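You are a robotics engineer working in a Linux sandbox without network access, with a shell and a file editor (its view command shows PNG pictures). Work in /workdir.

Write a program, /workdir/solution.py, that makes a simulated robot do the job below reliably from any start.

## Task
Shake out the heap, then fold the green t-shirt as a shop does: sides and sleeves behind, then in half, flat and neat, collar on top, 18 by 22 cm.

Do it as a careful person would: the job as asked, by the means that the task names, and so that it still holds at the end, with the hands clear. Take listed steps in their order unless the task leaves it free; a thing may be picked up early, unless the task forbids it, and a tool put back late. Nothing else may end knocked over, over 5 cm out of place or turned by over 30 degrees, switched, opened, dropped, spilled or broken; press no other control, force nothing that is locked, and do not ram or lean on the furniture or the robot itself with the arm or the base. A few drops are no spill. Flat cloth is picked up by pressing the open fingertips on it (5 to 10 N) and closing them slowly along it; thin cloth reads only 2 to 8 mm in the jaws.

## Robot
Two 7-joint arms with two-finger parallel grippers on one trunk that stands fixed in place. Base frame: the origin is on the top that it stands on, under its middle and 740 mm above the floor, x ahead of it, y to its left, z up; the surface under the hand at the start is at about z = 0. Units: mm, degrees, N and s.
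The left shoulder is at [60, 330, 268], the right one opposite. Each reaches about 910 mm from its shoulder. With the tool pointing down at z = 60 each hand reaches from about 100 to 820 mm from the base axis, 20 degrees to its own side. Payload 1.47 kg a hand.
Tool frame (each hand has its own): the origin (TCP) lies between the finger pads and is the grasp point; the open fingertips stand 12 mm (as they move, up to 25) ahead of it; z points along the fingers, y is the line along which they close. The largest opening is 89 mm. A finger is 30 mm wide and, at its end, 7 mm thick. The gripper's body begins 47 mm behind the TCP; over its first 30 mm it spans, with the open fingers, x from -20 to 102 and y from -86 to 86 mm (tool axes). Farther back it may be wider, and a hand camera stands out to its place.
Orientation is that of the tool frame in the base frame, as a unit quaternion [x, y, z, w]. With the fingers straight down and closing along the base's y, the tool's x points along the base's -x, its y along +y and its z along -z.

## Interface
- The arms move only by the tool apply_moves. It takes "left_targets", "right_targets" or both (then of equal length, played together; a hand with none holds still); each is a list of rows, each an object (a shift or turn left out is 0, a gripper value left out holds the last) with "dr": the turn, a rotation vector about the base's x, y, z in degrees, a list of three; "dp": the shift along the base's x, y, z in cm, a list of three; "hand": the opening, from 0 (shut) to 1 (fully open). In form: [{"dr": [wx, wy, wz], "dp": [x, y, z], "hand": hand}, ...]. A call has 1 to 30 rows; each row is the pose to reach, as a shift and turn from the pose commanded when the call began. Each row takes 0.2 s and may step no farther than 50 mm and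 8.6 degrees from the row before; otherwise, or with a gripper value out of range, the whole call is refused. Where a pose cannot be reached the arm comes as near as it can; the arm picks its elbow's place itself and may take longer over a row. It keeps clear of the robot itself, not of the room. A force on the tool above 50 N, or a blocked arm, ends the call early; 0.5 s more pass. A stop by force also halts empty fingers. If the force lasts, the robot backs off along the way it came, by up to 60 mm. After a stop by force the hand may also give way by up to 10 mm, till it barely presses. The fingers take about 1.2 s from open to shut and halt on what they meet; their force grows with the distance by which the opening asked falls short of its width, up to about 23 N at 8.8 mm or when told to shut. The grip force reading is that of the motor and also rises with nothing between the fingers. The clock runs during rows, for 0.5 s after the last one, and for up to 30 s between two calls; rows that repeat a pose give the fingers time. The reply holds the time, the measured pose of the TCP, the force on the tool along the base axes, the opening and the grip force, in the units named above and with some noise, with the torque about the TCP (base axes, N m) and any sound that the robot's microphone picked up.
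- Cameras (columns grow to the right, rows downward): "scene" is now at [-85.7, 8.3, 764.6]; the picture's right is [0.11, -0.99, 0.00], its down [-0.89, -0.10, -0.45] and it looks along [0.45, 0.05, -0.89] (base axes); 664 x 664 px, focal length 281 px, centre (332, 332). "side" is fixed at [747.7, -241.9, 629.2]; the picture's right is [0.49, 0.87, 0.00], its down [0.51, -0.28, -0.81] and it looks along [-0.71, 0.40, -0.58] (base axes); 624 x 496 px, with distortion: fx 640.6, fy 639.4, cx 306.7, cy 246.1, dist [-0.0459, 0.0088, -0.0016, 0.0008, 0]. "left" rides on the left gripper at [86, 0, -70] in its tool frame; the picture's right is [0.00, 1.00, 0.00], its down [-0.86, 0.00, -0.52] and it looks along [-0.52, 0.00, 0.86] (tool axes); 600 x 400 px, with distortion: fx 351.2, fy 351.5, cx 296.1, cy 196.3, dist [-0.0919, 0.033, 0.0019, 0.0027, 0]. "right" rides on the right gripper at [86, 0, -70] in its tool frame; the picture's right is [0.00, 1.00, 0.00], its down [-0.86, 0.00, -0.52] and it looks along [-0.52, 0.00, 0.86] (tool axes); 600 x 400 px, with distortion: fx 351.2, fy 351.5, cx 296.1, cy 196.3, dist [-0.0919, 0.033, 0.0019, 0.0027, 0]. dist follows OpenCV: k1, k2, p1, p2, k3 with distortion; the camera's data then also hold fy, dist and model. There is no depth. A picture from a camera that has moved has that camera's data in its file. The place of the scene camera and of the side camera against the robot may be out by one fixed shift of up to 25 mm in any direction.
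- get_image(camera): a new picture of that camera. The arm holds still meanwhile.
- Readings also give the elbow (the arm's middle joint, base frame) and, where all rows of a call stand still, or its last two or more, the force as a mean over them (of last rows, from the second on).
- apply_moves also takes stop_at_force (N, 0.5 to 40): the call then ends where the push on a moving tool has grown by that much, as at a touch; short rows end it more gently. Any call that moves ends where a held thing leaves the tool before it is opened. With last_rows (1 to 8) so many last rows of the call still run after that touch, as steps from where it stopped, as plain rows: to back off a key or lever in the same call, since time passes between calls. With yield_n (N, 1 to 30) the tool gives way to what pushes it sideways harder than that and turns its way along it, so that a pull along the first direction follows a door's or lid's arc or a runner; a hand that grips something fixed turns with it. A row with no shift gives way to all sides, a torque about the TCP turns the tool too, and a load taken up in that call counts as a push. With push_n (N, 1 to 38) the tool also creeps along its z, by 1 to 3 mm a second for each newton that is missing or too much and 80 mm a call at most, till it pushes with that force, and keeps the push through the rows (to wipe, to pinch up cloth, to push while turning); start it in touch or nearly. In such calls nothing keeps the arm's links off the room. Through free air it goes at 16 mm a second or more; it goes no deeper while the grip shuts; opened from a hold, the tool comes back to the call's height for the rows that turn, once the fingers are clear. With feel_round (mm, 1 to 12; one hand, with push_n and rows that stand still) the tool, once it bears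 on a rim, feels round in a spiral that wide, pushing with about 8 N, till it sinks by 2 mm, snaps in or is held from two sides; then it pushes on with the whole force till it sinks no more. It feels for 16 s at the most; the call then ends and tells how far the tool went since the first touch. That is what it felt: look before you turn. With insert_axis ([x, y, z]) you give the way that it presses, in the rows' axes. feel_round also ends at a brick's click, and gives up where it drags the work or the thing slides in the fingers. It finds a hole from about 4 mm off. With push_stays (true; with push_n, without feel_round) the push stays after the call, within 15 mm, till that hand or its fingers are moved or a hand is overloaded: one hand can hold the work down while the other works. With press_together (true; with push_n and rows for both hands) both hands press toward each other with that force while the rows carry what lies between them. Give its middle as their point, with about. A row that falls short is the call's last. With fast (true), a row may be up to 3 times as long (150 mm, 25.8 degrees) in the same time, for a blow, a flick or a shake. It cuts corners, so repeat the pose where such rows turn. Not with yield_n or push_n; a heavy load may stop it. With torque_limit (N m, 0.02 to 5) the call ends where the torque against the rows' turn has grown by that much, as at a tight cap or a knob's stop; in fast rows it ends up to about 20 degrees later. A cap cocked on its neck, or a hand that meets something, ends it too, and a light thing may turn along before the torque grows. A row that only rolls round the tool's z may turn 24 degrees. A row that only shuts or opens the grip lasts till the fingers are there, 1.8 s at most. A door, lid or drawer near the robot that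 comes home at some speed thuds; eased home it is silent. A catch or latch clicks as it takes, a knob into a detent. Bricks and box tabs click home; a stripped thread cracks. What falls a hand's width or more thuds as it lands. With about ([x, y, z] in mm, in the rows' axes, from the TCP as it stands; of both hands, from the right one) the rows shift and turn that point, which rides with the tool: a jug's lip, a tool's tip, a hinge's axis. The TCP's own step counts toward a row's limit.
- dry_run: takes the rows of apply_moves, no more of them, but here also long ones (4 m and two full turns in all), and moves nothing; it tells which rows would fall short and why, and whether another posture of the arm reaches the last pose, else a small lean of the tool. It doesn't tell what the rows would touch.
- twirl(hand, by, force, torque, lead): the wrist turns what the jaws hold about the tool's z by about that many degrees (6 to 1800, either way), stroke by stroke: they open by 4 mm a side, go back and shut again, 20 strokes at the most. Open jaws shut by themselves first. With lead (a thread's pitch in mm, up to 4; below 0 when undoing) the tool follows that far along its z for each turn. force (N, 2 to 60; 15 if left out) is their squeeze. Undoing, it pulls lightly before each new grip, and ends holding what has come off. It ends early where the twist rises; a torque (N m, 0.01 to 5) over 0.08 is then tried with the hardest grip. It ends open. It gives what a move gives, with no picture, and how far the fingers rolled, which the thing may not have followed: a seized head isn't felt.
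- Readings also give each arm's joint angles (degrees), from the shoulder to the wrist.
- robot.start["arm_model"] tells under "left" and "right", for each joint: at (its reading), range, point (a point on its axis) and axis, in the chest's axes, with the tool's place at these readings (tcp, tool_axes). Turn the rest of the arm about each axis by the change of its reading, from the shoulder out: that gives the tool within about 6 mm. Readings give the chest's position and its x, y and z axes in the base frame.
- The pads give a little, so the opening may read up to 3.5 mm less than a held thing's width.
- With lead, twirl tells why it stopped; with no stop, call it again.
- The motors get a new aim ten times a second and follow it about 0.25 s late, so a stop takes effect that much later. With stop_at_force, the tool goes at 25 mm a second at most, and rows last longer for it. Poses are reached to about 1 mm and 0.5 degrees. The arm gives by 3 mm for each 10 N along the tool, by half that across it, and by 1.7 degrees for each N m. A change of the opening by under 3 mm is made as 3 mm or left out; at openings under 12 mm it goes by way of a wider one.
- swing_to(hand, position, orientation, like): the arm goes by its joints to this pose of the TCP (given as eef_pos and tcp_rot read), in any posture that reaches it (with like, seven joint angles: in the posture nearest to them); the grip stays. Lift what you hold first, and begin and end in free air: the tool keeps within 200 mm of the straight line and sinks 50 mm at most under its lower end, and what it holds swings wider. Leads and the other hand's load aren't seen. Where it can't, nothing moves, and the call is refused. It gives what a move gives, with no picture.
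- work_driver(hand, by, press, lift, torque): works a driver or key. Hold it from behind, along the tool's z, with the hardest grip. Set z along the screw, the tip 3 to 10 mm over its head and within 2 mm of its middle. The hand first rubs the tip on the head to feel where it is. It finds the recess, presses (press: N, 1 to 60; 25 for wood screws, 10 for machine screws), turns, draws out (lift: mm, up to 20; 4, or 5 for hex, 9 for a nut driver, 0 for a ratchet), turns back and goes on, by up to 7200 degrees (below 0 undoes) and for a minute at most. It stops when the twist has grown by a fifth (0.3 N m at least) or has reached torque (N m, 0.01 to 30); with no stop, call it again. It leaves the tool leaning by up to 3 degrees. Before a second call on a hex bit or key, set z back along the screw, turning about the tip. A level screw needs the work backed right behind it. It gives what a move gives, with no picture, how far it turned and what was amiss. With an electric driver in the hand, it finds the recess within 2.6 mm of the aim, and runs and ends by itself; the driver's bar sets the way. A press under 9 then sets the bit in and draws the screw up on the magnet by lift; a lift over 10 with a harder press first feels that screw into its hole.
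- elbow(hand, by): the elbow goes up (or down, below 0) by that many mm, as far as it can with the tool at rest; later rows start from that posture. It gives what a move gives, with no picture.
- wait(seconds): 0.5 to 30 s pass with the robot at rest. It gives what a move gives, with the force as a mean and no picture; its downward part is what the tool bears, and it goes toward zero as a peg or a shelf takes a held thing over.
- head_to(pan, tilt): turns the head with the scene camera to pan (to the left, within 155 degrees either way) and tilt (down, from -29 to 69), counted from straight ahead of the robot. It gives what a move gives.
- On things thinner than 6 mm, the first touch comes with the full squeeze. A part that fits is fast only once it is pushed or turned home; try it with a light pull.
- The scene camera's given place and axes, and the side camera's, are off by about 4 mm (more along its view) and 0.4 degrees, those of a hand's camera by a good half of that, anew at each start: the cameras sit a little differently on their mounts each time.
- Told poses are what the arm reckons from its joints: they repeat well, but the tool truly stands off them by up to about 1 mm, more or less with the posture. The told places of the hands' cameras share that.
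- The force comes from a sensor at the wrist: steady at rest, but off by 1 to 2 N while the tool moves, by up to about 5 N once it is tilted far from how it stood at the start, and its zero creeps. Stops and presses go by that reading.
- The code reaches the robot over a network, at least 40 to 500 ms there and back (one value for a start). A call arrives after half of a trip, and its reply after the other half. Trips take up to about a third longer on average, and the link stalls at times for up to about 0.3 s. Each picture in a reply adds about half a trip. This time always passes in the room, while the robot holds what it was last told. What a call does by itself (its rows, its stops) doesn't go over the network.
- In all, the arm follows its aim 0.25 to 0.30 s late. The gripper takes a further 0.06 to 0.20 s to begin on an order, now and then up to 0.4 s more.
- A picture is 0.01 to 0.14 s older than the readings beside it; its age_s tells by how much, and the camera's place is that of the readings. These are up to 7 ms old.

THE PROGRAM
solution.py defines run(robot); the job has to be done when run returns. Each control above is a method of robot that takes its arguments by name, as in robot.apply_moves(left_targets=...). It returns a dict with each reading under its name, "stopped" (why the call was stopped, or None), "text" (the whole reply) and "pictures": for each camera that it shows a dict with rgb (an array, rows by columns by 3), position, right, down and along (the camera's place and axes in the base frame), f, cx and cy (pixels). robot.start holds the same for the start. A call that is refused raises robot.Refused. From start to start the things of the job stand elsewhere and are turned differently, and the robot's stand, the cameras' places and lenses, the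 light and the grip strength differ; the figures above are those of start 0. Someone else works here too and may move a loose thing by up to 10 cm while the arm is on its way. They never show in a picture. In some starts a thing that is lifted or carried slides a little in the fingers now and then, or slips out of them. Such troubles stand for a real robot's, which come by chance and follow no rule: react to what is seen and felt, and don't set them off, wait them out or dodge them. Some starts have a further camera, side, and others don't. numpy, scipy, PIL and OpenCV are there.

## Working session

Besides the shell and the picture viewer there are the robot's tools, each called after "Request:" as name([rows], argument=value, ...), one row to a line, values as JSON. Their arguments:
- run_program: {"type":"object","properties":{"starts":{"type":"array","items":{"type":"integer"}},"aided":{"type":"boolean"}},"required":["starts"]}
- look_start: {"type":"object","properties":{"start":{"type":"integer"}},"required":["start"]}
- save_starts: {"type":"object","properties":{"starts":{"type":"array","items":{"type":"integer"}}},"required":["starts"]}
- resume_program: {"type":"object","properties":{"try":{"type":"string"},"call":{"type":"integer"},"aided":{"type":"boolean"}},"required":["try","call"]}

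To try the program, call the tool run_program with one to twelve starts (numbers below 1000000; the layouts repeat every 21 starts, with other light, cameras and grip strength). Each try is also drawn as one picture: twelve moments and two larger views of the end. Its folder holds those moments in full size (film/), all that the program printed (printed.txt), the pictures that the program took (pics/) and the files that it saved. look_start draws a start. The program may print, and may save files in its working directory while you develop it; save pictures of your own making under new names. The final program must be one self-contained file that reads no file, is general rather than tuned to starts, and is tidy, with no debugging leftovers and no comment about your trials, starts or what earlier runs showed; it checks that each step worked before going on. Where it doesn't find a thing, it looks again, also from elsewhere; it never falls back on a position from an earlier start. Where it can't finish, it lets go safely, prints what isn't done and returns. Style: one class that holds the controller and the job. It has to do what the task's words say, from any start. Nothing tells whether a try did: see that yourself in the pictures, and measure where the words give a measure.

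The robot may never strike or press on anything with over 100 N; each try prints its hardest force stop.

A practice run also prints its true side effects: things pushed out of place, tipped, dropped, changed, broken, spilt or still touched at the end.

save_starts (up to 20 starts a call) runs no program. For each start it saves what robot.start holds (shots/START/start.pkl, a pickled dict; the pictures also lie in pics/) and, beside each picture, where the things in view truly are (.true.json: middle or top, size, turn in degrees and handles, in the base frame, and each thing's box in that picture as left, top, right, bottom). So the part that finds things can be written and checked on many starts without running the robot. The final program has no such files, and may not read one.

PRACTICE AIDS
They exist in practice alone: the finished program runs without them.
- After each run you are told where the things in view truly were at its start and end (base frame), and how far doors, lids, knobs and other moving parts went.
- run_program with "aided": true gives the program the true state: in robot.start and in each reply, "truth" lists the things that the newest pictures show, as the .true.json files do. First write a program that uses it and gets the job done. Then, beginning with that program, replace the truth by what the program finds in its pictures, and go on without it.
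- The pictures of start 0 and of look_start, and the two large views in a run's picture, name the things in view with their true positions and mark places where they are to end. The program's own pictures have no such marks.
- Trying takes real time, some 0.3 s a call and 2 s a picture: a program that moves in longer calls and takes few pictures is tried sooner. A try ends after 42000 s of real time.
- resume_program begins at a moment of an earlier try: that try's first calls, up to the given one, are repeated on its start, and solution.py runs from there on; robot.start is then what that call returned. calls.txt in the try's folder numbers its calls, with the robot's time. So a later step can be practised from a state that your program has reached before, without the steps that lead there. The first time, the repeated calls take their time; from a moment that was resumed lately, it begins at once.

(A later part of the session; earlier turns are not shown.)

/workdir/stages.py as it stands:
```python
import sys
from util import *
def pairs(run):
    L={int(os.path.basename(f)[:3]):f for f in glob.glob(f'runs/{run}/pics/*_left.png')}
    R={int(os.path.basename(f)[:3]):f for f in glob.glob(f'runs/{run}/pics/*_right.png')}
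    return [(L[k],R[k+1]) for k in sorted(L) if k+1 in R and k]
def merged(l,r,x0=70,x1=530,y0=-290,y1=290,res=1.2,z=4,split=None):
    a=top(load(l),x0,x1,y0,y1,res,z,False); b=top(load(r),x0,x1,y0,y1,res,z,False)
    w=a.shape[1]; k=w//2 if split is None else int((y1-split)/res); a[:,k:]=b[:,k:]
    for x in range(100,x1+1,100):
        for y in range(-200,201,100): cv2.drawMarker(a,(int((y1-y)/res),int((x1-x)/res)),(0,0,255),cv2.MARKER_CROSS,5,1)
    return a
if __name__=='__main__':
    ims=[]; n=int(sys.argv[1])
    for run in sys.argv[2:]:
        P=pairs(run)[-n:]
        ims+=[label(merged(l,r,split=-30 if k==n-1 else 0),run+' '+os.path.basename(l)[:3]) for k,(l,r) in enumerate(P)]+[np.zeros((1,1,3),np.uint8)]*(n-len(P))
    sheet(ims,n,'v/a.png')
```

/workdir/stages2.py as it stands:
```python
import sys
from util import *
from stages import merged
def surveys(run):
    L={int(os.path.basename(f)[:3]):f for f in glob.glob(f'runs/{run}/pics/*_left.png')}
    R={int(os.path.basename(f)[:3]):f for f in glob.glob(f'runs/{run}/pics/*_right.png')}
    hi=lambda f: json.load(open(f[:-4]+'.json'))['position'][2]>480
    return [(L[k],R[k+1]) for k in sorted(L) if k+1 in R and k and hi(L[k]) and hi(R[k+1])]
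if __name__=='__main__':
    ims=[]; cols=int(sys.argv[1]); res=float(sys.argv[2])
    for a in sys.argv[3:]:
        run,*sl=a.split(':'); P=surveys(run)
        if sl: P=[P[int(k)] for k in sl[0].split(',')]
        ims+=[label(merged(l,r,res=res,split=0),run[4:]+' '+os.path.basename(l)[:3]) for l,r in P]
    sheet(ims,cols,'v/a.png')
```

```bash
cd /workdir; cut -c1-210 runs/013_start150/log.txt | tail -32
```

```text
   edge_error right -2.0
pinch          apply real 15 t 76.7   l [182, 81, 3, -82, 0, 0] F[-0.9, 0.6, 5.2] w25.9 el[25, 307, 563] r [220, -173, 4, 97, -1, 4] F[-0.1, -1.5, 5.7] w25.9 el[-11, -330, 557]
pinch          apply real 38 t 78.3   l [183, 81, 3, -82, 0, 0] F[1.0, 0.4, 6.2] w1.9 el[25, 307, 563] r [221, -173, 4, 97, -1, 4] F[0.1, 0.2, 5.9] w2.6 el[-11, -329, 557]
take_hem       apply real 54 t 80.8   l [380, 142, 490, -90, 0, 0] F[-0.6, -1.7, -0.2] w1.6 el[59, 319, 566] r [380, -141, 491, 90, 0, 0] F[-0.2, 1.4, -0.6] w2.6 el[57, -316, 565]
take_hem       apply real 18 t 81.6   l [381, 141, 530, -90, 0, 0] F[-0.2, -1.8, -0.3] w1.6 el[92, 308, 563] r [380, -140, 530, 90, 0, 0] F[-0.1, 1.3, -0.7] w2.6 el[91, -307, 563]
shake          apply real 61 t 84.7   l [381, 141, 529, -90, 0, 0] F[-0.3, -1.5, -0.3] w1.6 el[91, 309, 563] r [380, -141, 530, 90, 0, 0] F[0.2, 1.4, -0.6] w2.6 el[91, -308, 563]
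lay_out        apply real 20 t 85.7   l [380, 141, 470, -90, 0, 0] F[-0.2, -2.0, 0.1] w1.6 el[47, 323, 565] r [380, -141, 470, 90, 0, 0] F[0.0, 1.7, -0.5] w2.6 el[45, -319, 565]
   truth scene [[369, -162, 479], [372, 158, 471], [358, 146, 114], [362, -197, 126]] [371.0, 2.0, 65.0] 0.13 481.0 [[355, 150], [359, -208], [397, -181], [415, 164]]
   hanging (np.float64(384.0), np.float64(10035.0))
   held {'left': {1}, 'right': {0}} low 2 span 282
lay_out        apply real 92 t 89.7   l [481, -265, 444, -167, 0, 39] F[-2.5, -0.5, 0.0] w1.6 el[223, 194, 476] r [199, -265, 445, 0, 25, 24] F[1.5, -0.1, -0.2] w2.6 el[-38, -301, 547]
lay_out        apply real 102 t 94.1   l [532, 180, 8, -176, 0, 8] F[-1.9, 0.0, 0.5] w1.6 el[221, 321, 519] r [250, 179, 7, 0, 4, 0] F[1.2, -0.3, 0.3] w2.6 el[235, -191, 464]
release        apply real 36 t 96.1   l [532, 210, 48, -176, 0, 8] F[-0.3, 0.1, -0.2] w21.8 el[192, 329, 535] r [250, 210, 49, 0, 4, 0] F[-0.1, -0.2, -0.2] w21.8 el[226, -182, 466]
lay_out        apply real 40 t 99.3   l [484, 150, 299, -126, 0, 0] F[-0.4, 0.0, -0.2] w0.0 el[90, 312, 564] r [296, -110, 300, 54, 5, 2] F[-0.3, 0.1, -0.1] w0.0 el[-55, -301, 541]
withdraw       apply real 9 t 101.8   l [430, 170, 429, 0, 0, 0] F[-0.1, 0.3, 0.1] w0.0 el[54, 313, 565] r [431, -170, 430, 0, 0, 0] F[-0.3, 0.0, 0.0] w0.0 el[52, -296, 564]
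   truth left [[547, 113, -730], [533, 226, -736], [379, -14, -739], [433, -150, -684]] [423.0, -167.0, -736.0] 0.31 -671.0 [[401, -180], [479, -156], [569, 197], [503, 218]]
   truth right [[547, 113, -730], [533, 226, -736], [379, -14, -739], [433, -150, -684]] [423.0, -167.0, -736.0] 0.31 -671.0 [[401, -180], [479, -156], [569, 197], [503, 218]]
survey         apply real 6 t 104.1   l [371, 270, 450, 0, 0, 0] F[-0.4, 0.2, -0.2] w0.0 el[-12, 318, 557] r [371, -270, 450, 0, 0, 0] F[0.1, -0.3, 0.0] w0.0 el[-12, -281, 552]
   truth left [[547, 113, -730], [533, 226, -736], [379, -14, -739], [433, -150, -684]] [423.0, -167.0, -736.0] 0.31 -671.0 [[401, -180], [479, -156], [569, 197], [503, 218]]
   truth right [[547, 113, -730], [533, 226, -736], [379, -14, -739], [433, -150, -684]] [423.0, -167.0, -736.0] 0.31 -671.0 [[401, -180], [479, -156], [569, 197], [503, 218]]
   PUT DOWN the shirt is not in sight
release        apply real 8 t 107.5   l [371, 270, 490, 0, 0, 0] F[-0.3, 0.1, 0.0] w40.0 el[9, 319, 561] r [371, -270, 490, 0, 0, 0] F[0.0, 0.0, -0.2] w40.0 el[9, -289, 558]
withdraw       apply real 6 t 109.6   l [430, 171, 431, 0, 0, 0] F[-0.4, -0.1, 0.0] w0.0 el[56, 313, 565] r [430, -169, 430, 0, 0, 0] F[0.1, -0.1, -0.2] w0.0 el[52, -296, 564]
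   truth left [[547, 113, -730], [533, 226, -736], [379, -14, -739], [433, -150, -684]] [423.0, -167.0, -736.0] 0.31 -671.0 [[401, -180], [479, -156], [569, 197], [503, 218]]
   truth right [[547, 113, -730], [533, 226, -736], [379, -14, -739], [433, -150, -684]] [423.0, -167.0, -736.0] 0.31 -671.0 [[401, -180], [479, -156], [569, 197], [503, 218]]
survey         apply real 6 t 111.6   l [371, 270, 450, 0, 0, 0] F[-0.2, 0.1, 0.1] w0.0 el[-12, 319, 557] r [371, -270, 450, 0, 0, 0] F[0.0, 0.4, -0.3] w0.0 el[-13, -281, 552]
   truth left [[547, 113, -730], [533, 226, -736], [379, -14, -739], [433, -150, -684]] [423.0, -167.0, -736.0] 0.31 -671.0 [[401, -180], [479, -156], [569, 197], [503, 218]]
   truth right [[547, 113, -730], [533, 226, -736], [379, -14, -739], [433, -150, -684]] [423.0, -167.0, -736.0] 0.31 -671.0 [[401, -180], [479, -156], [569, 197], [503, 218]]
   PUT DOWN the shirt is not in sight
release        apply real 8 t 115.1   l [371, 270, 490, 0, 0, 0] F[-0.4, 0.2, 0.0] w40.0 el[9, 320, 561] r [370, -270, 490, 0, 0, 0] F[-0.3, 0.1, -0.3] w40.0 el[8, -289, 558]
withdraw       apply real 5 t 116.5   l [430, 170, 429, 0, 0, 0] F[-0.2, 0.0, 0.0] w0.0 el[57, 313, 565] r [430, -170, 430, 0, 0, 0] F[-0.4, 0.1, 0.2] w0.0 el[52, -296, 564]
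   truth side [[547, 113, -730], [533, 226, -736], [379, -14, -739], [433, -150, -684]] [423.0, -167.0, -736.0] 0.31 -671.0 [[401, -180], [479, -156], [569, 197], [503, 218]]
```

View /workdir/runs/013_start150/film.png

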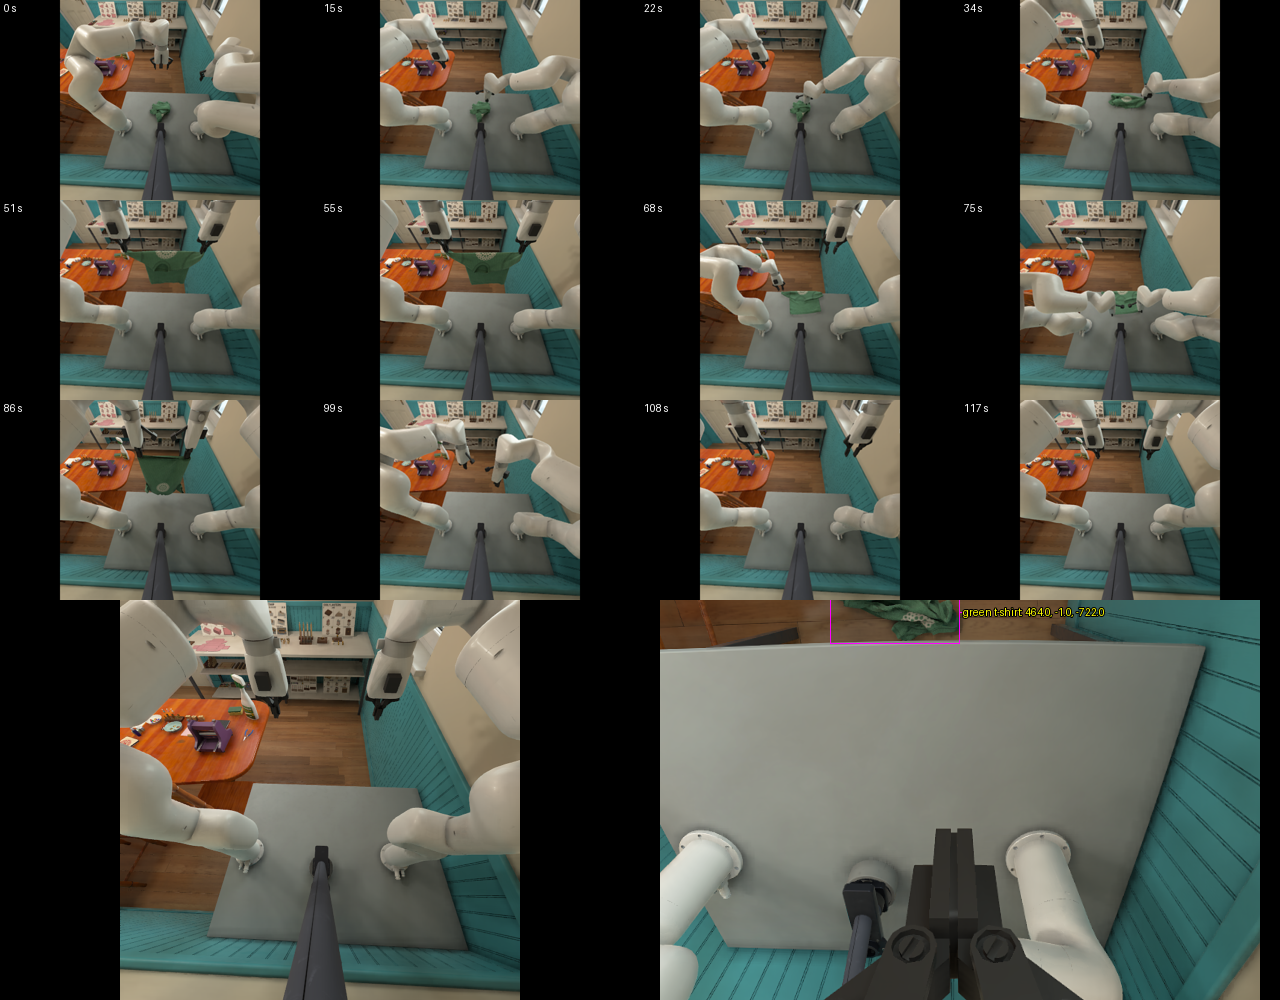

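```bash
cd /workdir; for r in 013_start127 013_start130 013_start150 013_start153 013_start158 013_start167; do echo == $r; grep -E "held|PUT|   hem \(|hanging" runs/$r/log.txt | cut -c1-90 | sed 's/array.*//; s/np.float64//g; s/hanging (/d/; s/\.[0-9]*), (.*//' | tr -s ' ' | tr '\n' ';' | sed "s/held//g; s/'left'/L/g; s/'right'/R/g; s/set()/-/g" | fold -w 220; echo; done
```

```text
== 013_start127
 d(165;  {L: {1, 2}, R: {3}} low 0 span 411; d(267;  {L: {1, 2}, R: {0}} low 3 span 264; PUT DOWN the arms have too little room for a move; d(261;  {L: {1}, R: -} low 0 span 346; d(222;  {L: {0}, R: -} low 1 span 416; d(
408;  {L: {0}, R: {1}} low 3 span 277; d(297;  {L: {3}, R: {1}} low 2 span 447; PUT DOWN the shirt is not in sight; PUT DOWN the shirt is not in sight;
== 013_start130
 PUT DOWN the left hand holds no cloth; d(216;  {L: {2}, R: {3}} low 0 span 319; d(291;  {L: {2}, R: {0}} low 3 span 304; d(489;  {L: {3}, R: {0}} low 2 span 319; d(333;  {L: {3}, R: {2}} low 1 span 464; d(438;  {L: {1},
 R: {2}} low 3 span 344; d(273;  {L: {1}, R: {3}} low 2 span 464; d(429;  {L: -, R: {3}} low 1 span 305; d(270;  {L: -, R: {0}} low 1 span 433; d(402;  {L: {1}, R: {0}} low 2 span 268; d(318;  {L: {1}, R: {3}} low 2 span
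 464; PUT DOWN None; PUT DOWN the shirt is not in sight; PUT DOWN the shirt is not in sight;
== 013_start150
 d(270;  {L: {2}, R: {3}} low 1 span 445; hem (; PUT DOWN None; hem (; hem (; d(384;  {L: {1}, R: {0}} low 2 span 282; PUT DOWN the shirt is not in sight; PUT DOWN the shirt is not in sight;
== 013_start153
 d(189;  {L: -, R: -} low 3 span 448; d(297;  {L: -, R: {3}} low 2 span 416; d(327;  {L: {2}, R: {3}} low 0 span 464; hem (; PUT DOWN None; hem (; hem (; d(417;  {L: {1}, R: {0}} low 3 span 282; PUT DOWN the arms have to
o little room for a move; PUT DOWN the arms have too little room for a move; d(231;  {L: {0}, R: -} low 1 span 454; d(405;  {L: {0}, R: {1}} low 2 span 243; d(339;  {L: {3}, R: {1}} low 2 span 464; d(330;  {L: {3}, R: {2
}} low 0 span 464; d(318;  {L: {0}, R: {2}} low 3 span 464; d(399;  {L: {0}, R: {3}} low 2 span 326;
== 013_start158
 d(234;  {L: -, R: {1}} low 0 span 428; d(345;  {L: {0}, R: {1}} low 3 span 283; d(402;  {L: {0}, R: {3}} low 2 span 331; d(321;  {L: {2}, R: {3}} low 0 span 405; hem (; PUT DOWN None; hem (; hem (; d(399;  {L: {1}, R: {
0}} low 3 span 282; d(249;  {L: -, R: {0}} low 1 span 438; d(363;  {L: {1}, R: {0}} low 2 span 261; d(216;  {L: {1}, R: -} low 0 span 448;
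== 013_start167
 d(231;  {L: -, R: {0, 1}} low 3 span 326; d(264;  {L: {3}, R: {0, 1}} low 2 span 315; d(399;  {L: {3}, R: -} low 1 span 295; d(240;  {L: {0}, R: -} low 1 span 415; d(414;  {L: {0}, R: {1}} low 2 span 241; d(285;  {L: -,
 R: {1}} low 3 span 405; d(429;  {L: -, R: {3}} low 1 span 256; d(261;  {L: {1}, R: {3}} low 2 span 464; d(375;  {L: {1}, R: {2}} low 3 span 320; d(294;  {L: {3}, R: {2}} low 1 span 435; PUT DOWN None; d(264;  {L: {3}, R
: {1}} low 2 span 434; d(381;  {L: {2}, R: {1}} low 3 span 329; d(312;  {L: {2}, R: {3}} low 0 span 459;
```

```bash
cd /workdir; grep -n "" runs/013_start127/log.txt | cut -c1-200 | sed -n '/held.*span 447/,$p' | head -20; echo; grep -n "" runs/013_start130/log.txt | cut -c1-200 | tail -42 | head -26; python seq.py 6 013_start127 013_start130
```

```text
135:   held {'left': {3}, 'right': {1}} low 2 span 447
136:trail_from_both apply real 73 t 273.2   l [188, 224, 367, -2, 34, -12] F[0.2, -1.1, -0.9] w2.7 el[-43, 297, 545] r [187, -223, 367, 0, 34, 12] F[-0.1, 1.3, -0.1] w2.7 el[-39, -308, 548]
137:trail_from_both apply real 129 t 278.1   l [419, 224, 31, 0, 20, 12] F[-0.3, -1.4, -0.7] w2.7 el[184, 337, 539] r [419, -223, 30, 0, 20, -12] F[0.3, 0.2, 0.2] w2.7 el[183, -329, 539]
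138:release        apply real 56 t 280.7   l [419, 224, 31, 0, 20, 12] F[0.2, -0.3, -1.1] w2.7 el[183, 337, 539] r [429, -233, 70, 0, 20, -12] F[-0.3, -0.1, 0.1] w39.9 el[165, -330, 547]
139:withdraw       apply real 38 t 282.8   l [419, 224, 31, 0, 20, 12] F[-0.1, -0.4, -1.2] w2.7 el[183, 337, 539] r [430, -170, 430, 0, 0, 0] F[-0.2, -0.2, -0.3] w0.0 el[56, -312, 565]
140:   truth right [[523, 255, -268], [401, 212, -429], [443, 153, -398], [410, 225, 34]] [511.0, 187.0, -149.0] 0.11 44.0 [[394, 263], [427, 148], [515, 152], [541, 258]]
141:survey         apply real 22 t 284.6   l [419, 224, 31, 0, 20, 12] F[0.6, -0.3, -1.2] w2.7 el[184, 337, 539] r [370, -270, 450, 0, 0, 0] F[-0.2, -0.3, 0.1] w0.0 el[-14, -312, 556]
142:   truth right [[522, 260, -267], [403, 224, -430], [442, 156, -398], [410, 224, 34]] [509.0, 187.0, -149.0] 0.12 43.0 [[426, 151], [514, 152], [540, 264], [392, 277]]
143:   PUT DOWN the shirt is not in sight
144:release        apply real 41 t 287.6   l [420, 224, 70, 0, 20, 12] F[-0.1, -0.1, -1.0] w39.7 el[158, 332, 549] r [370, -270, 490, 0, 0, 0] F[-0.1, -0.3, -0.2] w39.9 el[9, -314, 561]
145:withdraw       apply real 12 t 289.8   l [430, 170, 431, 0, 0, 0] F[0.0, -0.2, 0.1] w0.0 el[54, 307, 565] r [430, -170, 430, 0, 0, 0] F[0.1, -0.2, 0.1] w0.0 el[57, -310, 565]
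146:   truth left [[523, 258, -738], [389, 238, -738], [420, 140, -739], [440, 170, -700]] [525.0, 141.0, -737.0] 0.18 -639.0 [[405, 123], [522, 138], [533, 257], [362, 285]]
147:   truth right [[523, 258, -738], [389, 238, -738], [420, 140, -739], [440, 170, -700]] [525.0, 141.0, -737.0] 0.18 -639.0 [[405, 123], [522, 138], [533, 257], [362, 285]]
148:survey         apply real 7 t 292.9   l [372, 270, 450, 0, 0, 0] F[-0.2, -0.3, 0.1] w0.0 el[-13, 300, 555] r [371, -269, 450, 0, 0, 0] F[0.0, -0.1, 0.1] w0.0 el[-13, -314, 556]
149:   truth left [[523, 258, -738], [389, 238, -738], [420, 140, -739], [440, 170, -700]] [525.0, 141.0, -737.0] 0.18 -639.0 [[405, 123], [522, 138], [533, 257], [362, 285]]
150:   truth right [[523, 258, -738], [389, 238, -738], [420, 140, -739], [440, 170, -700]] [525.0, 141.0, -737.0] 0.18 -639.0 [[405, 123], [522, 138], [533, 257], [362, 285]]
151:   PUT DOWN the shirt is not in sight
152:release        apply real 8 t 297.4   l [371, 270, 490, 0, 0, 0] F[0.2, 0.0, -0.2] w39.9 el[9, 305, 560] r [370, -270, 490, 0, 0, 0] F[-0.2, 0.1, 0.1] w39.9 el[9, -315, 561]
153:withdraw       apply real 6 t 299.7   l [430, 171, 430, 0, 0, 0] F[0.1, 0.2, 0.1] w0.0 el[54, 305, 565] r [430, -170, 430, 0, 0, 0] F[0.0, -0.1, -0.2] w0.0 el[56, -311, 565]
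154:   truth side [[523, 258, -738], [389, 238, -738], [420, 140, -739], [440, 170, -700]] [525.0, 141.0, -737.0] 0.18 -639.0 [[405, 123], [522, 138], [533, 257], [362, 285]]

185:   hem None
186:   pinch {'right': [309.0, -171.0, 0.0, -33.0, 0.0, -0.0, 38.0]}
187:pinch          apply real 59 t 331.4   l [417, 135, 29, 0, 20, 12] F[0.3, -0.4, -0.4] w2.8 el[202, 330, 529] r [309, -172, 51, -33, 1, 0] F[0.0, -0.1, 0.1] w38.0 el[6, -306, 560]
188:pinch          apply real 40 t 332.9   l [417, 135, 29, 0, 20, 12] F[0.2, -0.2, -0.7] w2.8 el[203, 330, 529] r [312, -172, 3, -33, 0, 0] F[0.5, -0.7, 3.4] w38.0 el[70, -300, 564]
189:pinch          apply real 49 t 335.0   l [417, 135, 29, 0, 20, 12] F[0.0, -0.2, -0.5] w2.8 el[203, 330, 529] r [313, -170, 3, -33, 0, 0] F[0.8, 0.7, 7.8] w3.2 el[70, -300, 564]
190:stretch        apply real 53 t 337.9   l [400, 139, 489, 0, 0, 0] F[-0.3, -0.5, -0.4] w2.8 el[72, 302, 564] r [400, -138, 490, 0, 0, 0] F[0.2, -0.1, -0.7] w3.2 el[78, -309, 564]
191:stretch        apply real 86 t 342.6   l [400, 241, 490, 0, 0, 0] F[-0.3, -1.9, -0.5] w2.8 el[39, 301, 564] r [399, -240, 490, 0, 0, 0] F[0.0, 1.4, -0.9] w3.2 el[42, -320, 565]
192:stretch        apply real 22 t 343.7   l [400, 233, 489, 0, 0, 0] F[0.1, -0.9, -0.5] w2.8 el[40, 300, 564] r [400, -233, 491, 0, 0, 0] F[0.3, 0.3, -0.9] w3.2 el[44, -319, 565]
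193:shake          apply real 83 t 347.5   l [400, 233, 489, 0, 0, 0] F[-0.3, -0.6, -0.5] w2.8 el[40, 301, 564] r [401, -233, 491, 0, 0, 0] F[0.4, 0.6, -0.8] w3.2 el[46, -320, 565]
194:   truth scene [[445, 42, 285], [402, 233, 492], [362, 52, 220], [426, -248, 452]] [362.0, -161.0, 349.0] 0.29 509.0 [[378, -240], [439, -255], [428, 229], [377, 232]]
195:   hanging (np.float64(318.0), np.float64(1512.0))
196:   held {'left': {1}, 'right': {3}} low 2 span 464
197:trail_from_both apply real 60 t 350.0   l [188, 233, 388, 0, 33, -11] F[0.1, -0.7, -0.4] w2.8 el[-47, 281, 541] r [189, -233, 389, 0, 33, 12] F[0.8, 0.3, -1.1] w3.2 el[-37, -319, 549]
198:trail_from_both apply real 81 t 353.9   l [418, 233, 29, 0, 20, 12] F[0.7, -0.8, -0.2] w2.8 el[183, 344, 539] r [417, -233, 30, 0, 20, -11] F[0.4, 0.4, -0.5] w3.2 el[181, -325, 540]
199:release        apply real 37 t 356.2   l [427, 243, 70, 0, 20, 12] F[0.4, -0.2, -0.8] w39.5 el[164, 341, 547] r [417, -232, 31, 0, 20, -11] F[0.5, 0.0, -0.4] w3.2 el[180, -325, 540]
200:withdraw       apply real 32 t 358.3   l [429, 171, 430, 0, 0, 0] F[-0.1, 0.0, -0.5] w0.0 el[51, 299, 564] r [417, -232, 31, 0, 20, -11] F[0.5, 0.0, -0.5] w3.2 el[180, -325, 540]
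201:   truth left [[374, 35, 6], [426, 230, 8], [236, 57, 6], [439, -231, 1]] [355.0, -165.0, 2.0] 0.48 48.0 [[237, 68], [388, -238], [456, -247], [441, 229]]
202:   hem None
203:   pinch {'left': [242.0, 54.0, 0.0, -118.0, -0.0, -0.0, 38.0]}
204:pinch          apply real 55 t 361.6   l [242, 55, 50, -118, 0, 0] F[-0.6, -0.4, -0.2] w37.5 el[29, 307, 563] r [417, -232, 31, 0, 20, -11] F[0.6, 0.0, -0.6] w3.2 el[180, -325, 540]
205:pinch          apply real 31 t 363.1   l [244, 54, 2, -118, 0, 0] F[0.2, 0.4, 4.2] w38.0 el[91, 286, 561] r [417, -232, 31, 0, 20, -11] F[0.6, 0.0, -0.6] w3.2 el[180, -325, 540]
206:pinch          apply real 46 t 365.0   l [245, 52, 3, -118, 0, 0] F[1.6, -0.7, 6.9] w2.8 el[90, 286, 561] r [417, -232, 31, 0, 20, -11] F[0.5, 0.0, -0.6] w3.2 el[180, -325, 540]
207:   PUT DOWN None
208:release        apply real 62 t 368.1   l [242, 55, 40, -118, 0, 0] F[0.2, -0.3, -0.3] w39.5 el[39, 302, 564] r [417, -233, 70, 0, 20, -12] F[0.5, -0.4, -0.5] w40.0 el[155, -325, 550]
209:withdraw       apply real 17 t 371.0   l [430, 171, 430, 0, 0, 0] F[0.1, -0.3, -0.3] w0.0 el[53, 301, 564] r [430, -170, 431, 0, 0, 0] F[0.3, -0.5, -0.4] w0.0 el[60, -315, 565]
210:   truth left [[329, 79, -738], [501, 219, -737], [586, -26, -727], [428, -181, -736]] [483.0, -139.0, -705.0] 0.45 -689.0 [[309, 103], [409, -190], [549, -145], [501, 219]]
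```

View /workdir/v/a.png

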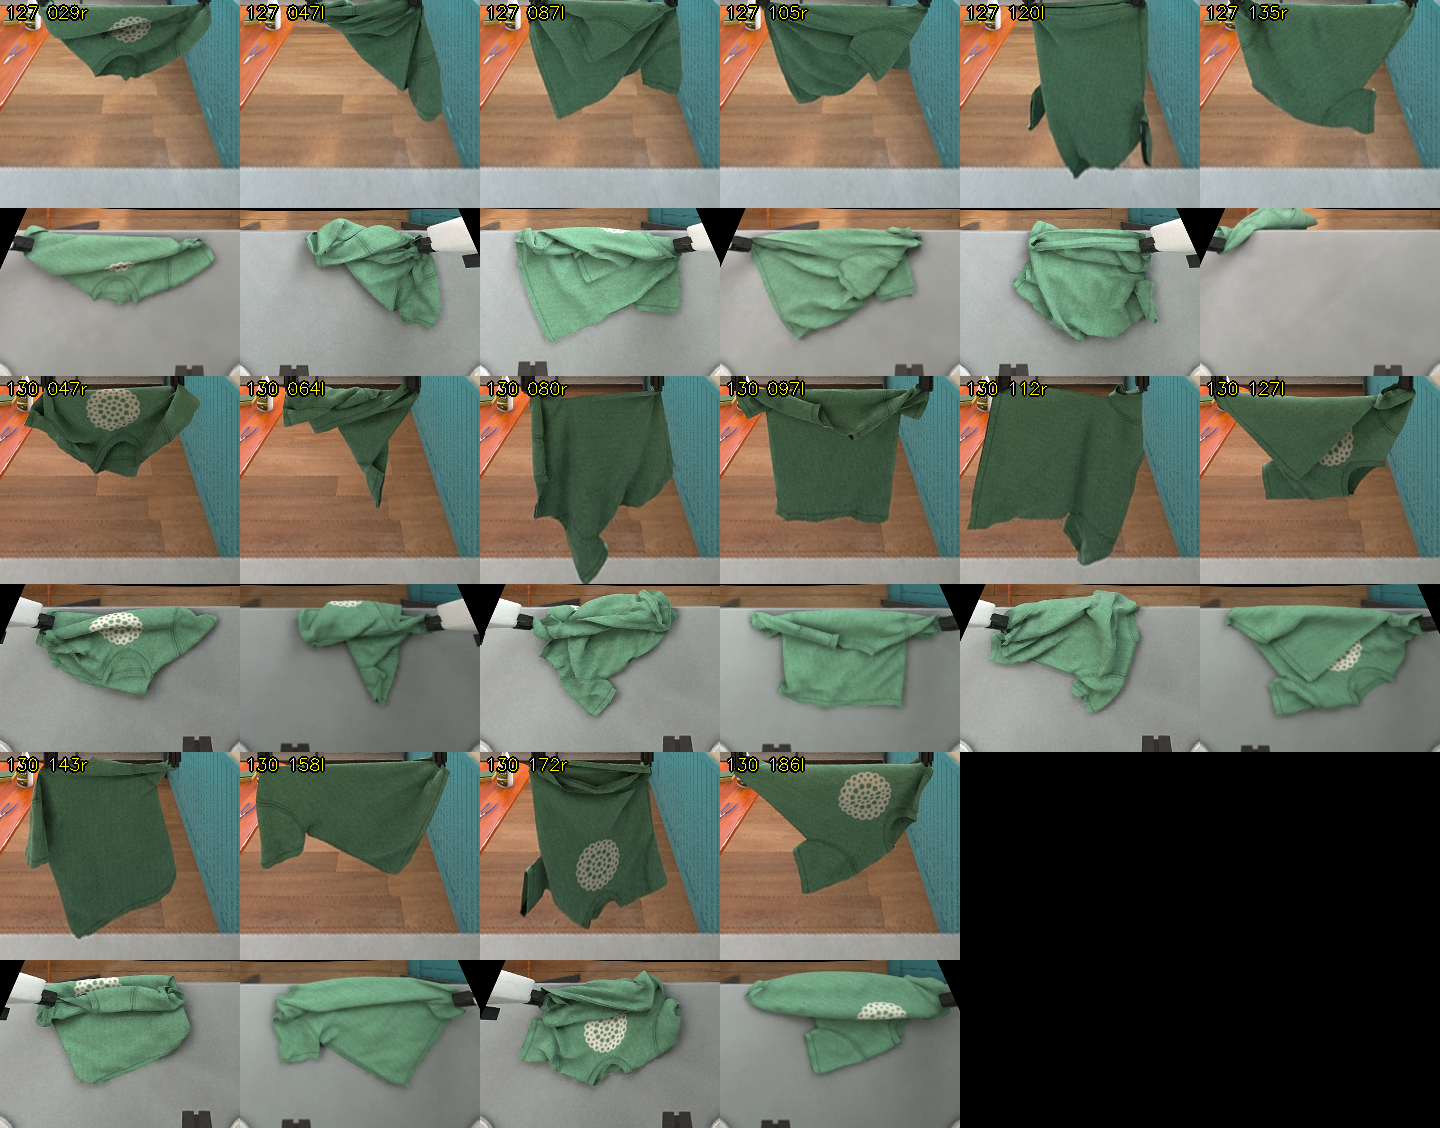

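```bash
cd /workdir; python seq.py 7 013_start167 013_start153; cp v/a.png v/b.png; python - <<'E'
from stages2 import *
for r in ('013_start153','013_start158'):
    print(r,[os.path.basename(a)[:3] for a,b in surveys(r)])
E
grep -n "" runs/013_start153/log.txt | cut -c1-200 | sed -n '/lay_out/,/PUT DOWN the arms/p' | head -40
```

```text
013_start153 ['005', '074', '099', '107', '113']
013_start158 ['005', '091', '113', '129', '147', '163', '165', '173']
87:lay_out        apply real 18 t 156.2   l [380, 141, 470, -90, 0, 0] F[0.1, -1.2, 0.0] w2.2 el[45, 319, 565] r [380, -141, 470, 90, 0, 0] F[0.0, 1.2, 0.0] w2.5 el[45, -319, 565]
88:   truth scene [[379, -158, 471], [378, 158, 471], [389, 163, 123], [355, -166, 115]] [405.0, 1.0, 68.0] 0.14 481.0 [[441, 145], [378, 168], [359, -174], [405, -185]]
89:   hanging (np.float64(417.0), np.float64(11196.0))
90:   held {'left': {1}, 'right': {0}} low 3 span 282
91:lay_out        apply real 72 t 160.8   l [481, -266, 445, -167, 0, 39] F[-0.7, 0.4, -0.2] w2.2 el[226, 196, 475] r [199, -265, 445, 0, 25, 24] F[1.4, 0.2, 0.0] w2.5 el[-40, -299, 547]
92:lay_out        apply real 86 t 165.6   l [533, 180, 8, -175, 0, 8] F[-1.0, -0.1, 0.1] w2.2 el[223, 329, 517] r [250, 180, 8, 0, 4, 0] F[0.9, 0.2, 0.2] w2.5 el[236, -192, 464]
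93:release        apply real 34 t 167.8   l [532, 210, 48, -175, 0, 8] F[0.2, -0.2, -0.1] w22.0 el[193, 336, 534] r [250, 210, 48, 0, 4, 0] F[0.0, 0.3, 0.0] w22.3 el[228, -183, 465]
94:lay_out        apply real 10 t 170.5   l [484, 150, 300, -126, 0, 0] F[-0.2, -0.5, 0.4] w0.0 el[88, 311, 564] r [297, -109, 300, 54, 5, 2] F[0.7, 0.1, 0.4] w0.0 el[169, -491, 494]
95:prepare        swing real 4 t 172.0   l [484, 149, 300, -126, 0, 0] F[-0.1, -0.2, 0.4] w0.0 el[89, 311, 564] r [296, -109, 300, 54, 5, 2] F[0.1, 0.3, 0.3] w0.0 el[104, -463, 530]
96:prepare        swing real 4 t 173.6   l [484, 149, 300, -126, 0, 0] F[0.0, -0.1, 0.4] w0.0 el[89, 311, 564] r [296, -109, 300, 54, 5, 2] F[0.1, 0.3, 0.2] w0.0 el[34, -415, 552]
97:withdraw       apply real 12 t 177.2   l [430, 170, 430, 0, 0, 0] F[-0.1, -0.1, 0.0] w0.0 el[55, 309, 565] r [430, -170, 430, 0, 0, 0] F[0.0, 0.1, 0.2] w0.0 el[77, -354, 564]
98:   truth left [[226, 206, 10], [548, 221, 2], [538, -90, 1], [172, -105, 2]] [404.0, -206.0, 2.0] 0.92 31.0 [[570, -143], [548, 221], [226, 206], [196, -146]]
99:   truth right [[226, 206, 10], [548, 221, 2], [538, -90, 1], [172, -105, 2]] [404.0, -206.0, 2.0] 0.92 31.0 [[570, -143], [548, 221], [226, 206], [196, -146]]
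100:   pinch {'left': [233.0, 189.0, 0.0, -87.0, 0.0, -4.0, 26.0], 'right': [182.0, -113.0, 0.0, 93.0, -0.0, 0.0, 30.0]}
101:prepare        swing real 9 t 180.5   l [430, 170, 430, 0, 0, 0] F[0.1, -0.1, 0.1] w0.0 el[55, 309, 565] r [429, -170, 430, 0, 0, 0] F[0.2, 0.4, 0.3] w0.0 el[68, -341, 565]
102:prepare        swing real 5 t 181.8   l [430, 170, 430, 0, 0, 0] F[-0.2, -0.2, 0.2] w0.0 el[52, 300, 564] r [429, -170, 430, 0, 0, 0] F[0.1, 0.3, 0.3] w0.0 el[68, -341, 565]
103:prepare        swing real 4 t 183.0   l [430, 170, 430, 0, 0, 0] F[-0.3, -0.3, 0.1] w0.0 el[52, 300, 564] r [429, -170, 430, 0, 0, 0] F[0.2, 0.3, 0.3] w0.0 el[68, -341, 565]
104:   PUT DOWN the arms have too little room for a move
```

View /workdir/v/b.png

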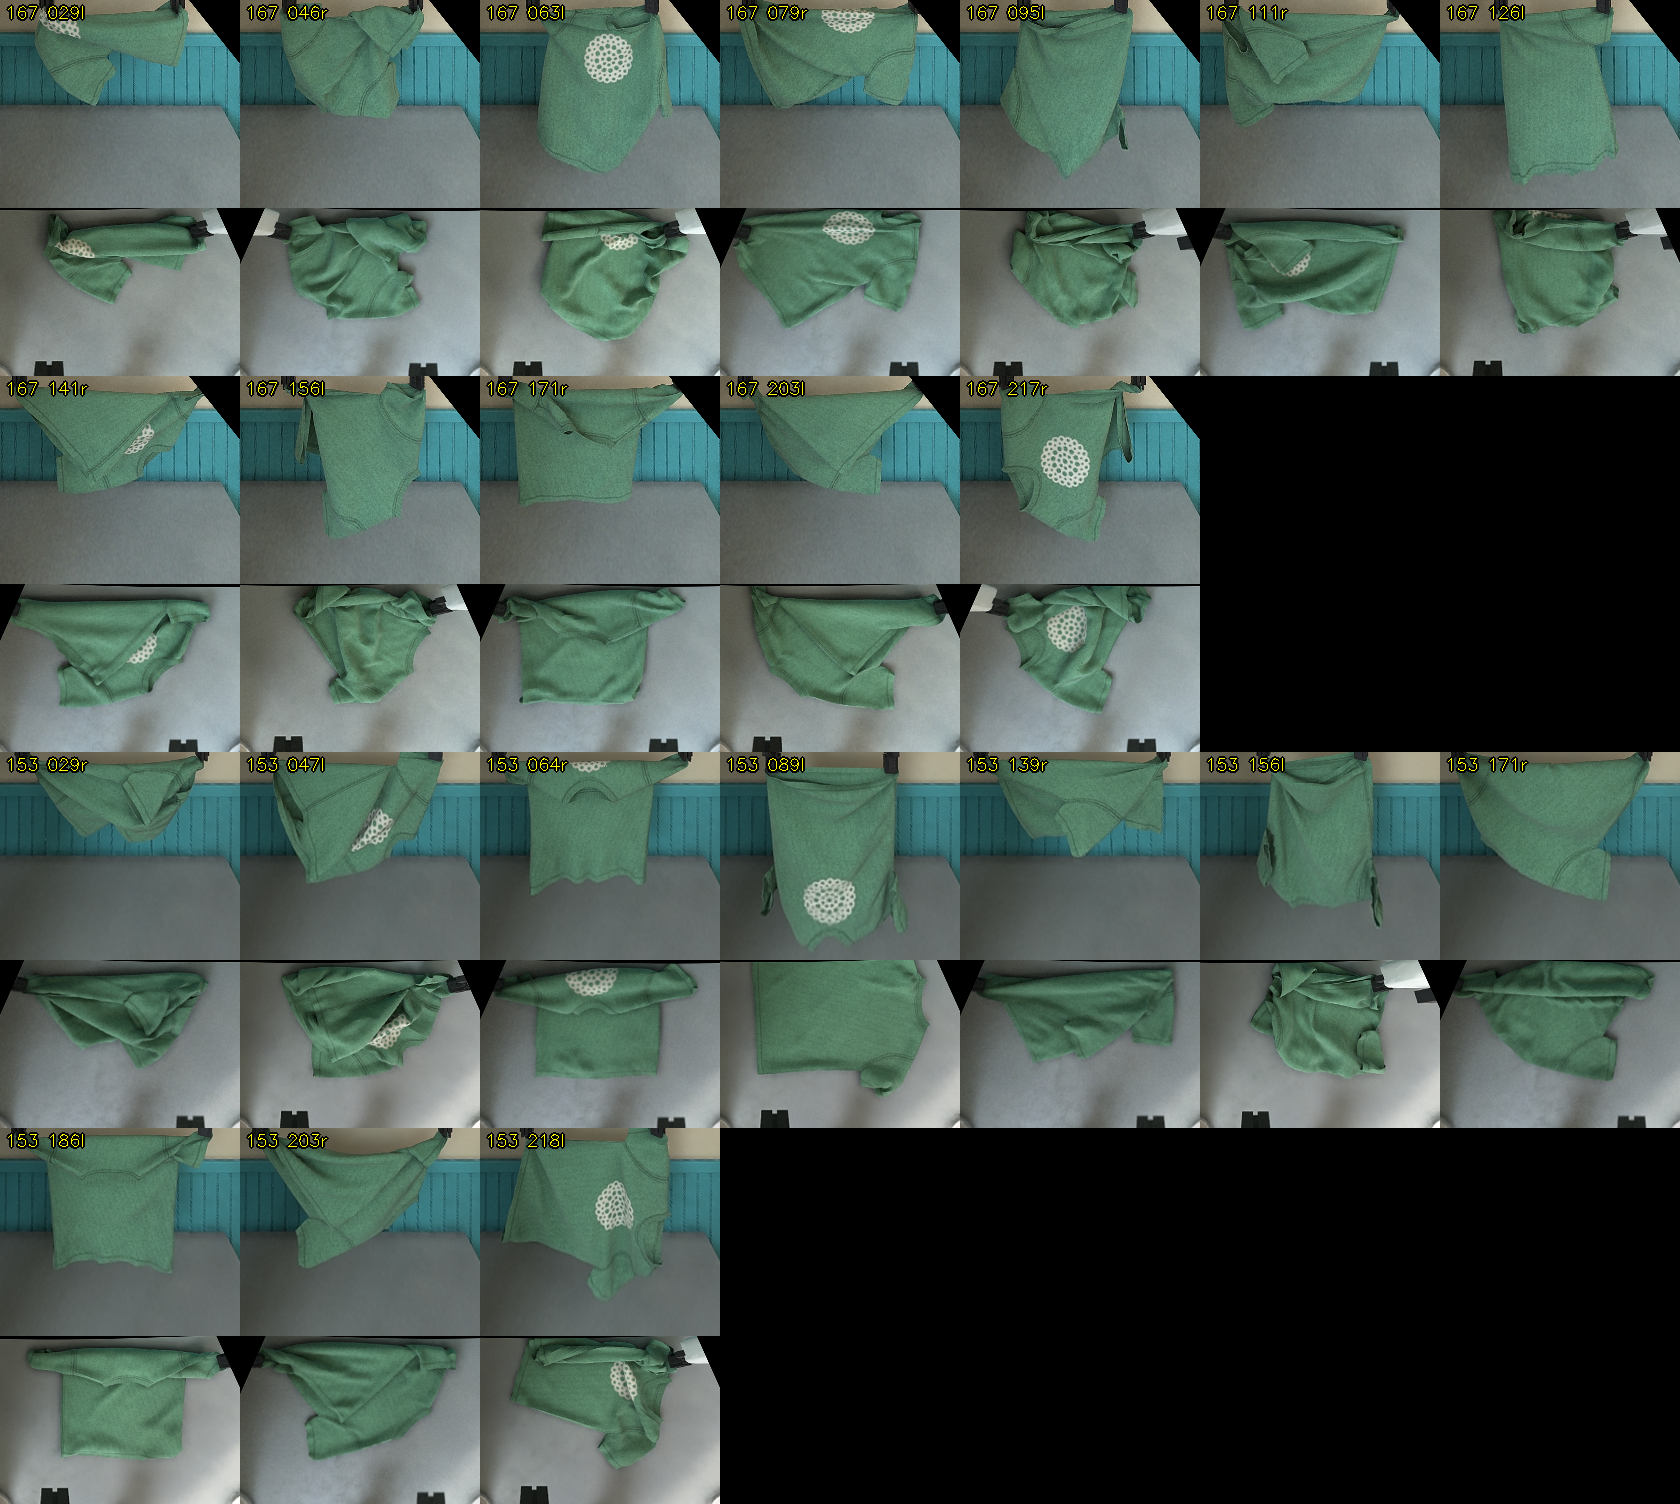

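```bash
cd /workdir; cat t_hem.py | head -30; python stages2.py 4 1.1 013_start158:2,3,4,5,7 013_start153:2; cp v/a.png v/b.png; grep -n "" runs/013_start158/log.txt | cut -c1-215 | sed -n '/fold_in_half/,/pick_up\|step_aside/p' | head -34
```

```text
import sys,re,ast,pickle
from util import *
import solution as S
from fakebot import Fake
class V(S.ShirtFolder):
    def withdraw(s,h): pass
    def picture(s,c): return dict(load(s.files[c]),name=c)
out=[]
for run in sorted(os.listdir('runs')):
    if run[:3] not in sys.argv[1].split(','): continue
    f=V(Fake(0)); f.aim={h:f.look_pose(h) for h in S.HANDS}
    fs=sorted(glob.glob(f'runs/{run}/pics/*.png')); fs=[x for x in fs if not os.path.basename(x).startswith('000') and 'side' not in x]
    hi=lambda x:'scene' not in x and abs(json.load(open(x[:-4]+'.json'))['position'][2]-524)<8
    f.files={'left':fs[0],'right':fs[1]}
    try: f.survey()
    except Exception as e: print(run,e); continue
    for k,x in enumerate(fs[2:-1],2):
        if not('scene' in fs[k-1] and hi(x)) or (hi(fs[k+1]) and 'right' in fs[k+1] and int(os.path.basename(fs[k+1])[:3])-int(os.path.basename(x)[:3])==1): continue
        h=os.path.basename(x)[4:-4]; f.files={h:x}
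        try: f.survey([h])
        except S.Trouble: continue
        out.append((run,x,f.cloth.copy(),f.seen.copy(),f.print.copy(),f.table_end))
pickle.dump(out,open('v/trailed.pkl','wb')); print(len(out))
172:fold_in_half   apply real 13 t 296.5   l [431, 171, 430, 0, 0, 0] F[-0.4, 0.1, -0.3] w0.0 el[57, 313, 565] r [330, -169, 154, 153, 5, 0] F[0.0, 0.2, -0.1] w30.0 el[-12, -336, 557]
173:fold_in_half   apply real 4 t 297.7   l [431, 171, 430, 0, 0, 0] F[-0.4, 0.1, -0.4] w0.0 el[57, 313, 565] r [294, -170, 100, 184, 8, 0] F[0.4, -0.1, -0.2] w30.0 el[-1, -346, 559]
174:   pinch {'left': [390.0, -191.0, 1.0, 4.0, 8.0, -5.0, 30.0], 'right': [260.0, -197.0, 1.0, 184.0, 4.0, -5.0, 30.0]}
175:prepare        swing real 4 t 298.9   l [431, 171, 430, 0, 0, 0] F[-0.2, 0.1, -0.3] w0.0 el[57, 313, 565] r [295, -170, 100, 184, 8, 0] F[0.7, 0.3, -0.1] w30.0 el[-5, -339, 558]
176:pinch          apply real 10 t 302.1   l [390, -190, 40, 4, 8, -5] F[-0.6, -0.4, 0.0] w30.0 el[243, 152, 421] r [260, -198, 40, 184, 6, -4] F[0.1, 0.1, 0.3] w30.0 el[-14, -348, 556]
177:   truth left [[265, 199, 21], [317, 214, 19], [256, -123, 21], [285, -121, 17]] [325.0, -208.0, 2.0] 0.5 36.0 [[206, 201], [238, -203], [408, -191], [379, 222]]
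178:   edge_error left -8.0
179:   truth right [[265, 199, 21], [317, 214, 19], [256, -123, 21], [285, -121, 17]] [325.0, -208.0, 2.0] 0.5 36.0 [[206, 201], [238, -203], [408, -191], [379, 222]]
180:   edge_error right -10.0
181:pinch          apply real 22 t 304.5   l [392, -199, 5, 4, 8, -5] F[-0.4, 0.2, 1.7] w30.4 el[248, 140, 399] r [261, -207, 4, 184, 4, -5] F[0.1, 0.5, 3.5] w30.0 el[22, -338, 563]
182:pinch          apply real 50 t 306.4   l [393, -199, 5, 4, 8, -5] F[-0.3, 1.7, 5.7] w0.0 el[248, 140, 399] r [261, -207, 3, 184, 4, -5] F[-0.1, 0.0, 3.9] w0.0 el[24, -337, 563]
183:pinch          apply real 60 t 310.1   l [389, -195, 39, 4, 8, -5] F[-0.2, 0.2, -0.7] w38.0 el[242, 149, 419] r [260, -203, 40, 184, 4, -5] F[-0.3, 0.0, -0.2] w38.0 el[-28, -356, 551]
184:   truth left [[268, 194, 21], [322, 208, 19], [258, -127, 21], [287, -126, 18]] [325.0, -212.0, 2.0] 0.51 36.0 [[209, 197], [241, -204], [410, -196], [384, 216]]
185:   edge_error left -5.0
186:   truth right [[268, 194, 21], [322, 208, 19], [258, -127, 21], [287, -126, 18]] [325.0, -212.0, 2.0] 0.51 36.0 [[209, 197], [241, -204], [410, -196], [384, 216]]
187:   edge_error right -1.0
188:pinch          apply real 17 t 312.4   l [390, -200, 4, 4, 8, -5] F[-1.0, 1.1, 2.5] w38.0 el[247, 140, 401] r [261, -204, 4, 184, 4, -5] F[0.3, -0.1, 2.8] w38.0 el[24, -338, 563]
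189:pinch          apply real 177 t 318.4   l [391, -200, 5, 4, 8, -5] F[-0.6, 1.2, 5.0] w2.4 el[246, 140, 401] r [262, -203, 4, 184, 4, -5] F[-0.2, -0.2, 6.1] w3.2 el[26, -338, 564]
190:fold_in_half   apply real 112 t 322.5   l [372, 63, 159, 4, 15, 5] F[-0.5, -0.1, -0.5] w2.0 el[103, 301, 561] r [242, 53, 159, 184, 5, 2] F[0.2, 0.1, -0.1] w2.8 el[72, -291, 563]
191:   truth side [[272, 186, 21], [328, 200, 19], [355, 72, 19], [282, 71, 13]] [305.0, 42.0, 157.0] 0.29 167.0 [[214, 190], [230, -29], [405, -12], [390, 207]]
192:fold_in_half   apply real 60 t 326.0   l [363, 194, 22, 4, 13, 25] F[-0.5, 0.1, 0.1] w2.0 el[132, 324, 557] r [234, 180, 21, 184, -8, 12] F[0.2, 0.1, 0.2] w2.8 el[171, -142, 471]
193:   truth side [[275, 201, 21], [326, 213, 19], [348, 93, 9], [282, 87, 9]] [296.0, 170.0, 30.0] 0.26 43.0 [[216, 207], [220, 11], [403, 13], [391, 217]]
194:release        apply real 51 t 329.4   l [359, 239, 62, 4, 13, 25] F[-0.4, 0.1, -0.2] w28.0 el[91, 326, 564] r [231, 225, 62, 184, -8, 12] F[0.4, 0.2, 0.0] w28.0 el[164, -124, 456]
195:fold_in_half   apply real 7 t 330.9   l [440, 219, 130, 0, 0, 10] F[-0.5, -0.1, -0.4] w46.0 el[60, 315, 565] r [260, 0, 131, 150, 0, 0] F[0.3, 0.0, -0.1] w46.0 el[35, -316, 564]
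196:withdraw       apply real 13 t 334.9   l [430, 170, 430, 0, 0, 0] F[-0.1, 0.1, -0.3] w0.0 el[55, 306, 565] r [430, -169, 430, 0, 0, 0] F[0.1, 0.0, 0.1] w0.0 el[58, -313, 565]
197:   truth left [[278, 203, 19], [326, 215, 18], [348, 92, 9], [282, 87, 9]] [298.0, 210.0, 21.0] 0.26 41.0 [[216, 207], [220, 10], [403, 12], [393, 219]]
198:   truth right [[278, 203, 19], [326, 215, 18], [348, 92, 9], [282, 87, 9]] [298.0, 210.0, 21.0] 0.26 41.0 [[216, 207], [220, 10], [403, 12], [393, 219]]
199:step_aside     apply real 4 t 337.2   l [430, 170, 430, 0, 0, 0] F[-0.2, 0.2, -0.5] w0.0 el[55, 306, 565] r [450, -310, 330, 0, 0, 0] F[-0.1, 0.2, 0.3] w0.0 el[26, -321, 564]
```

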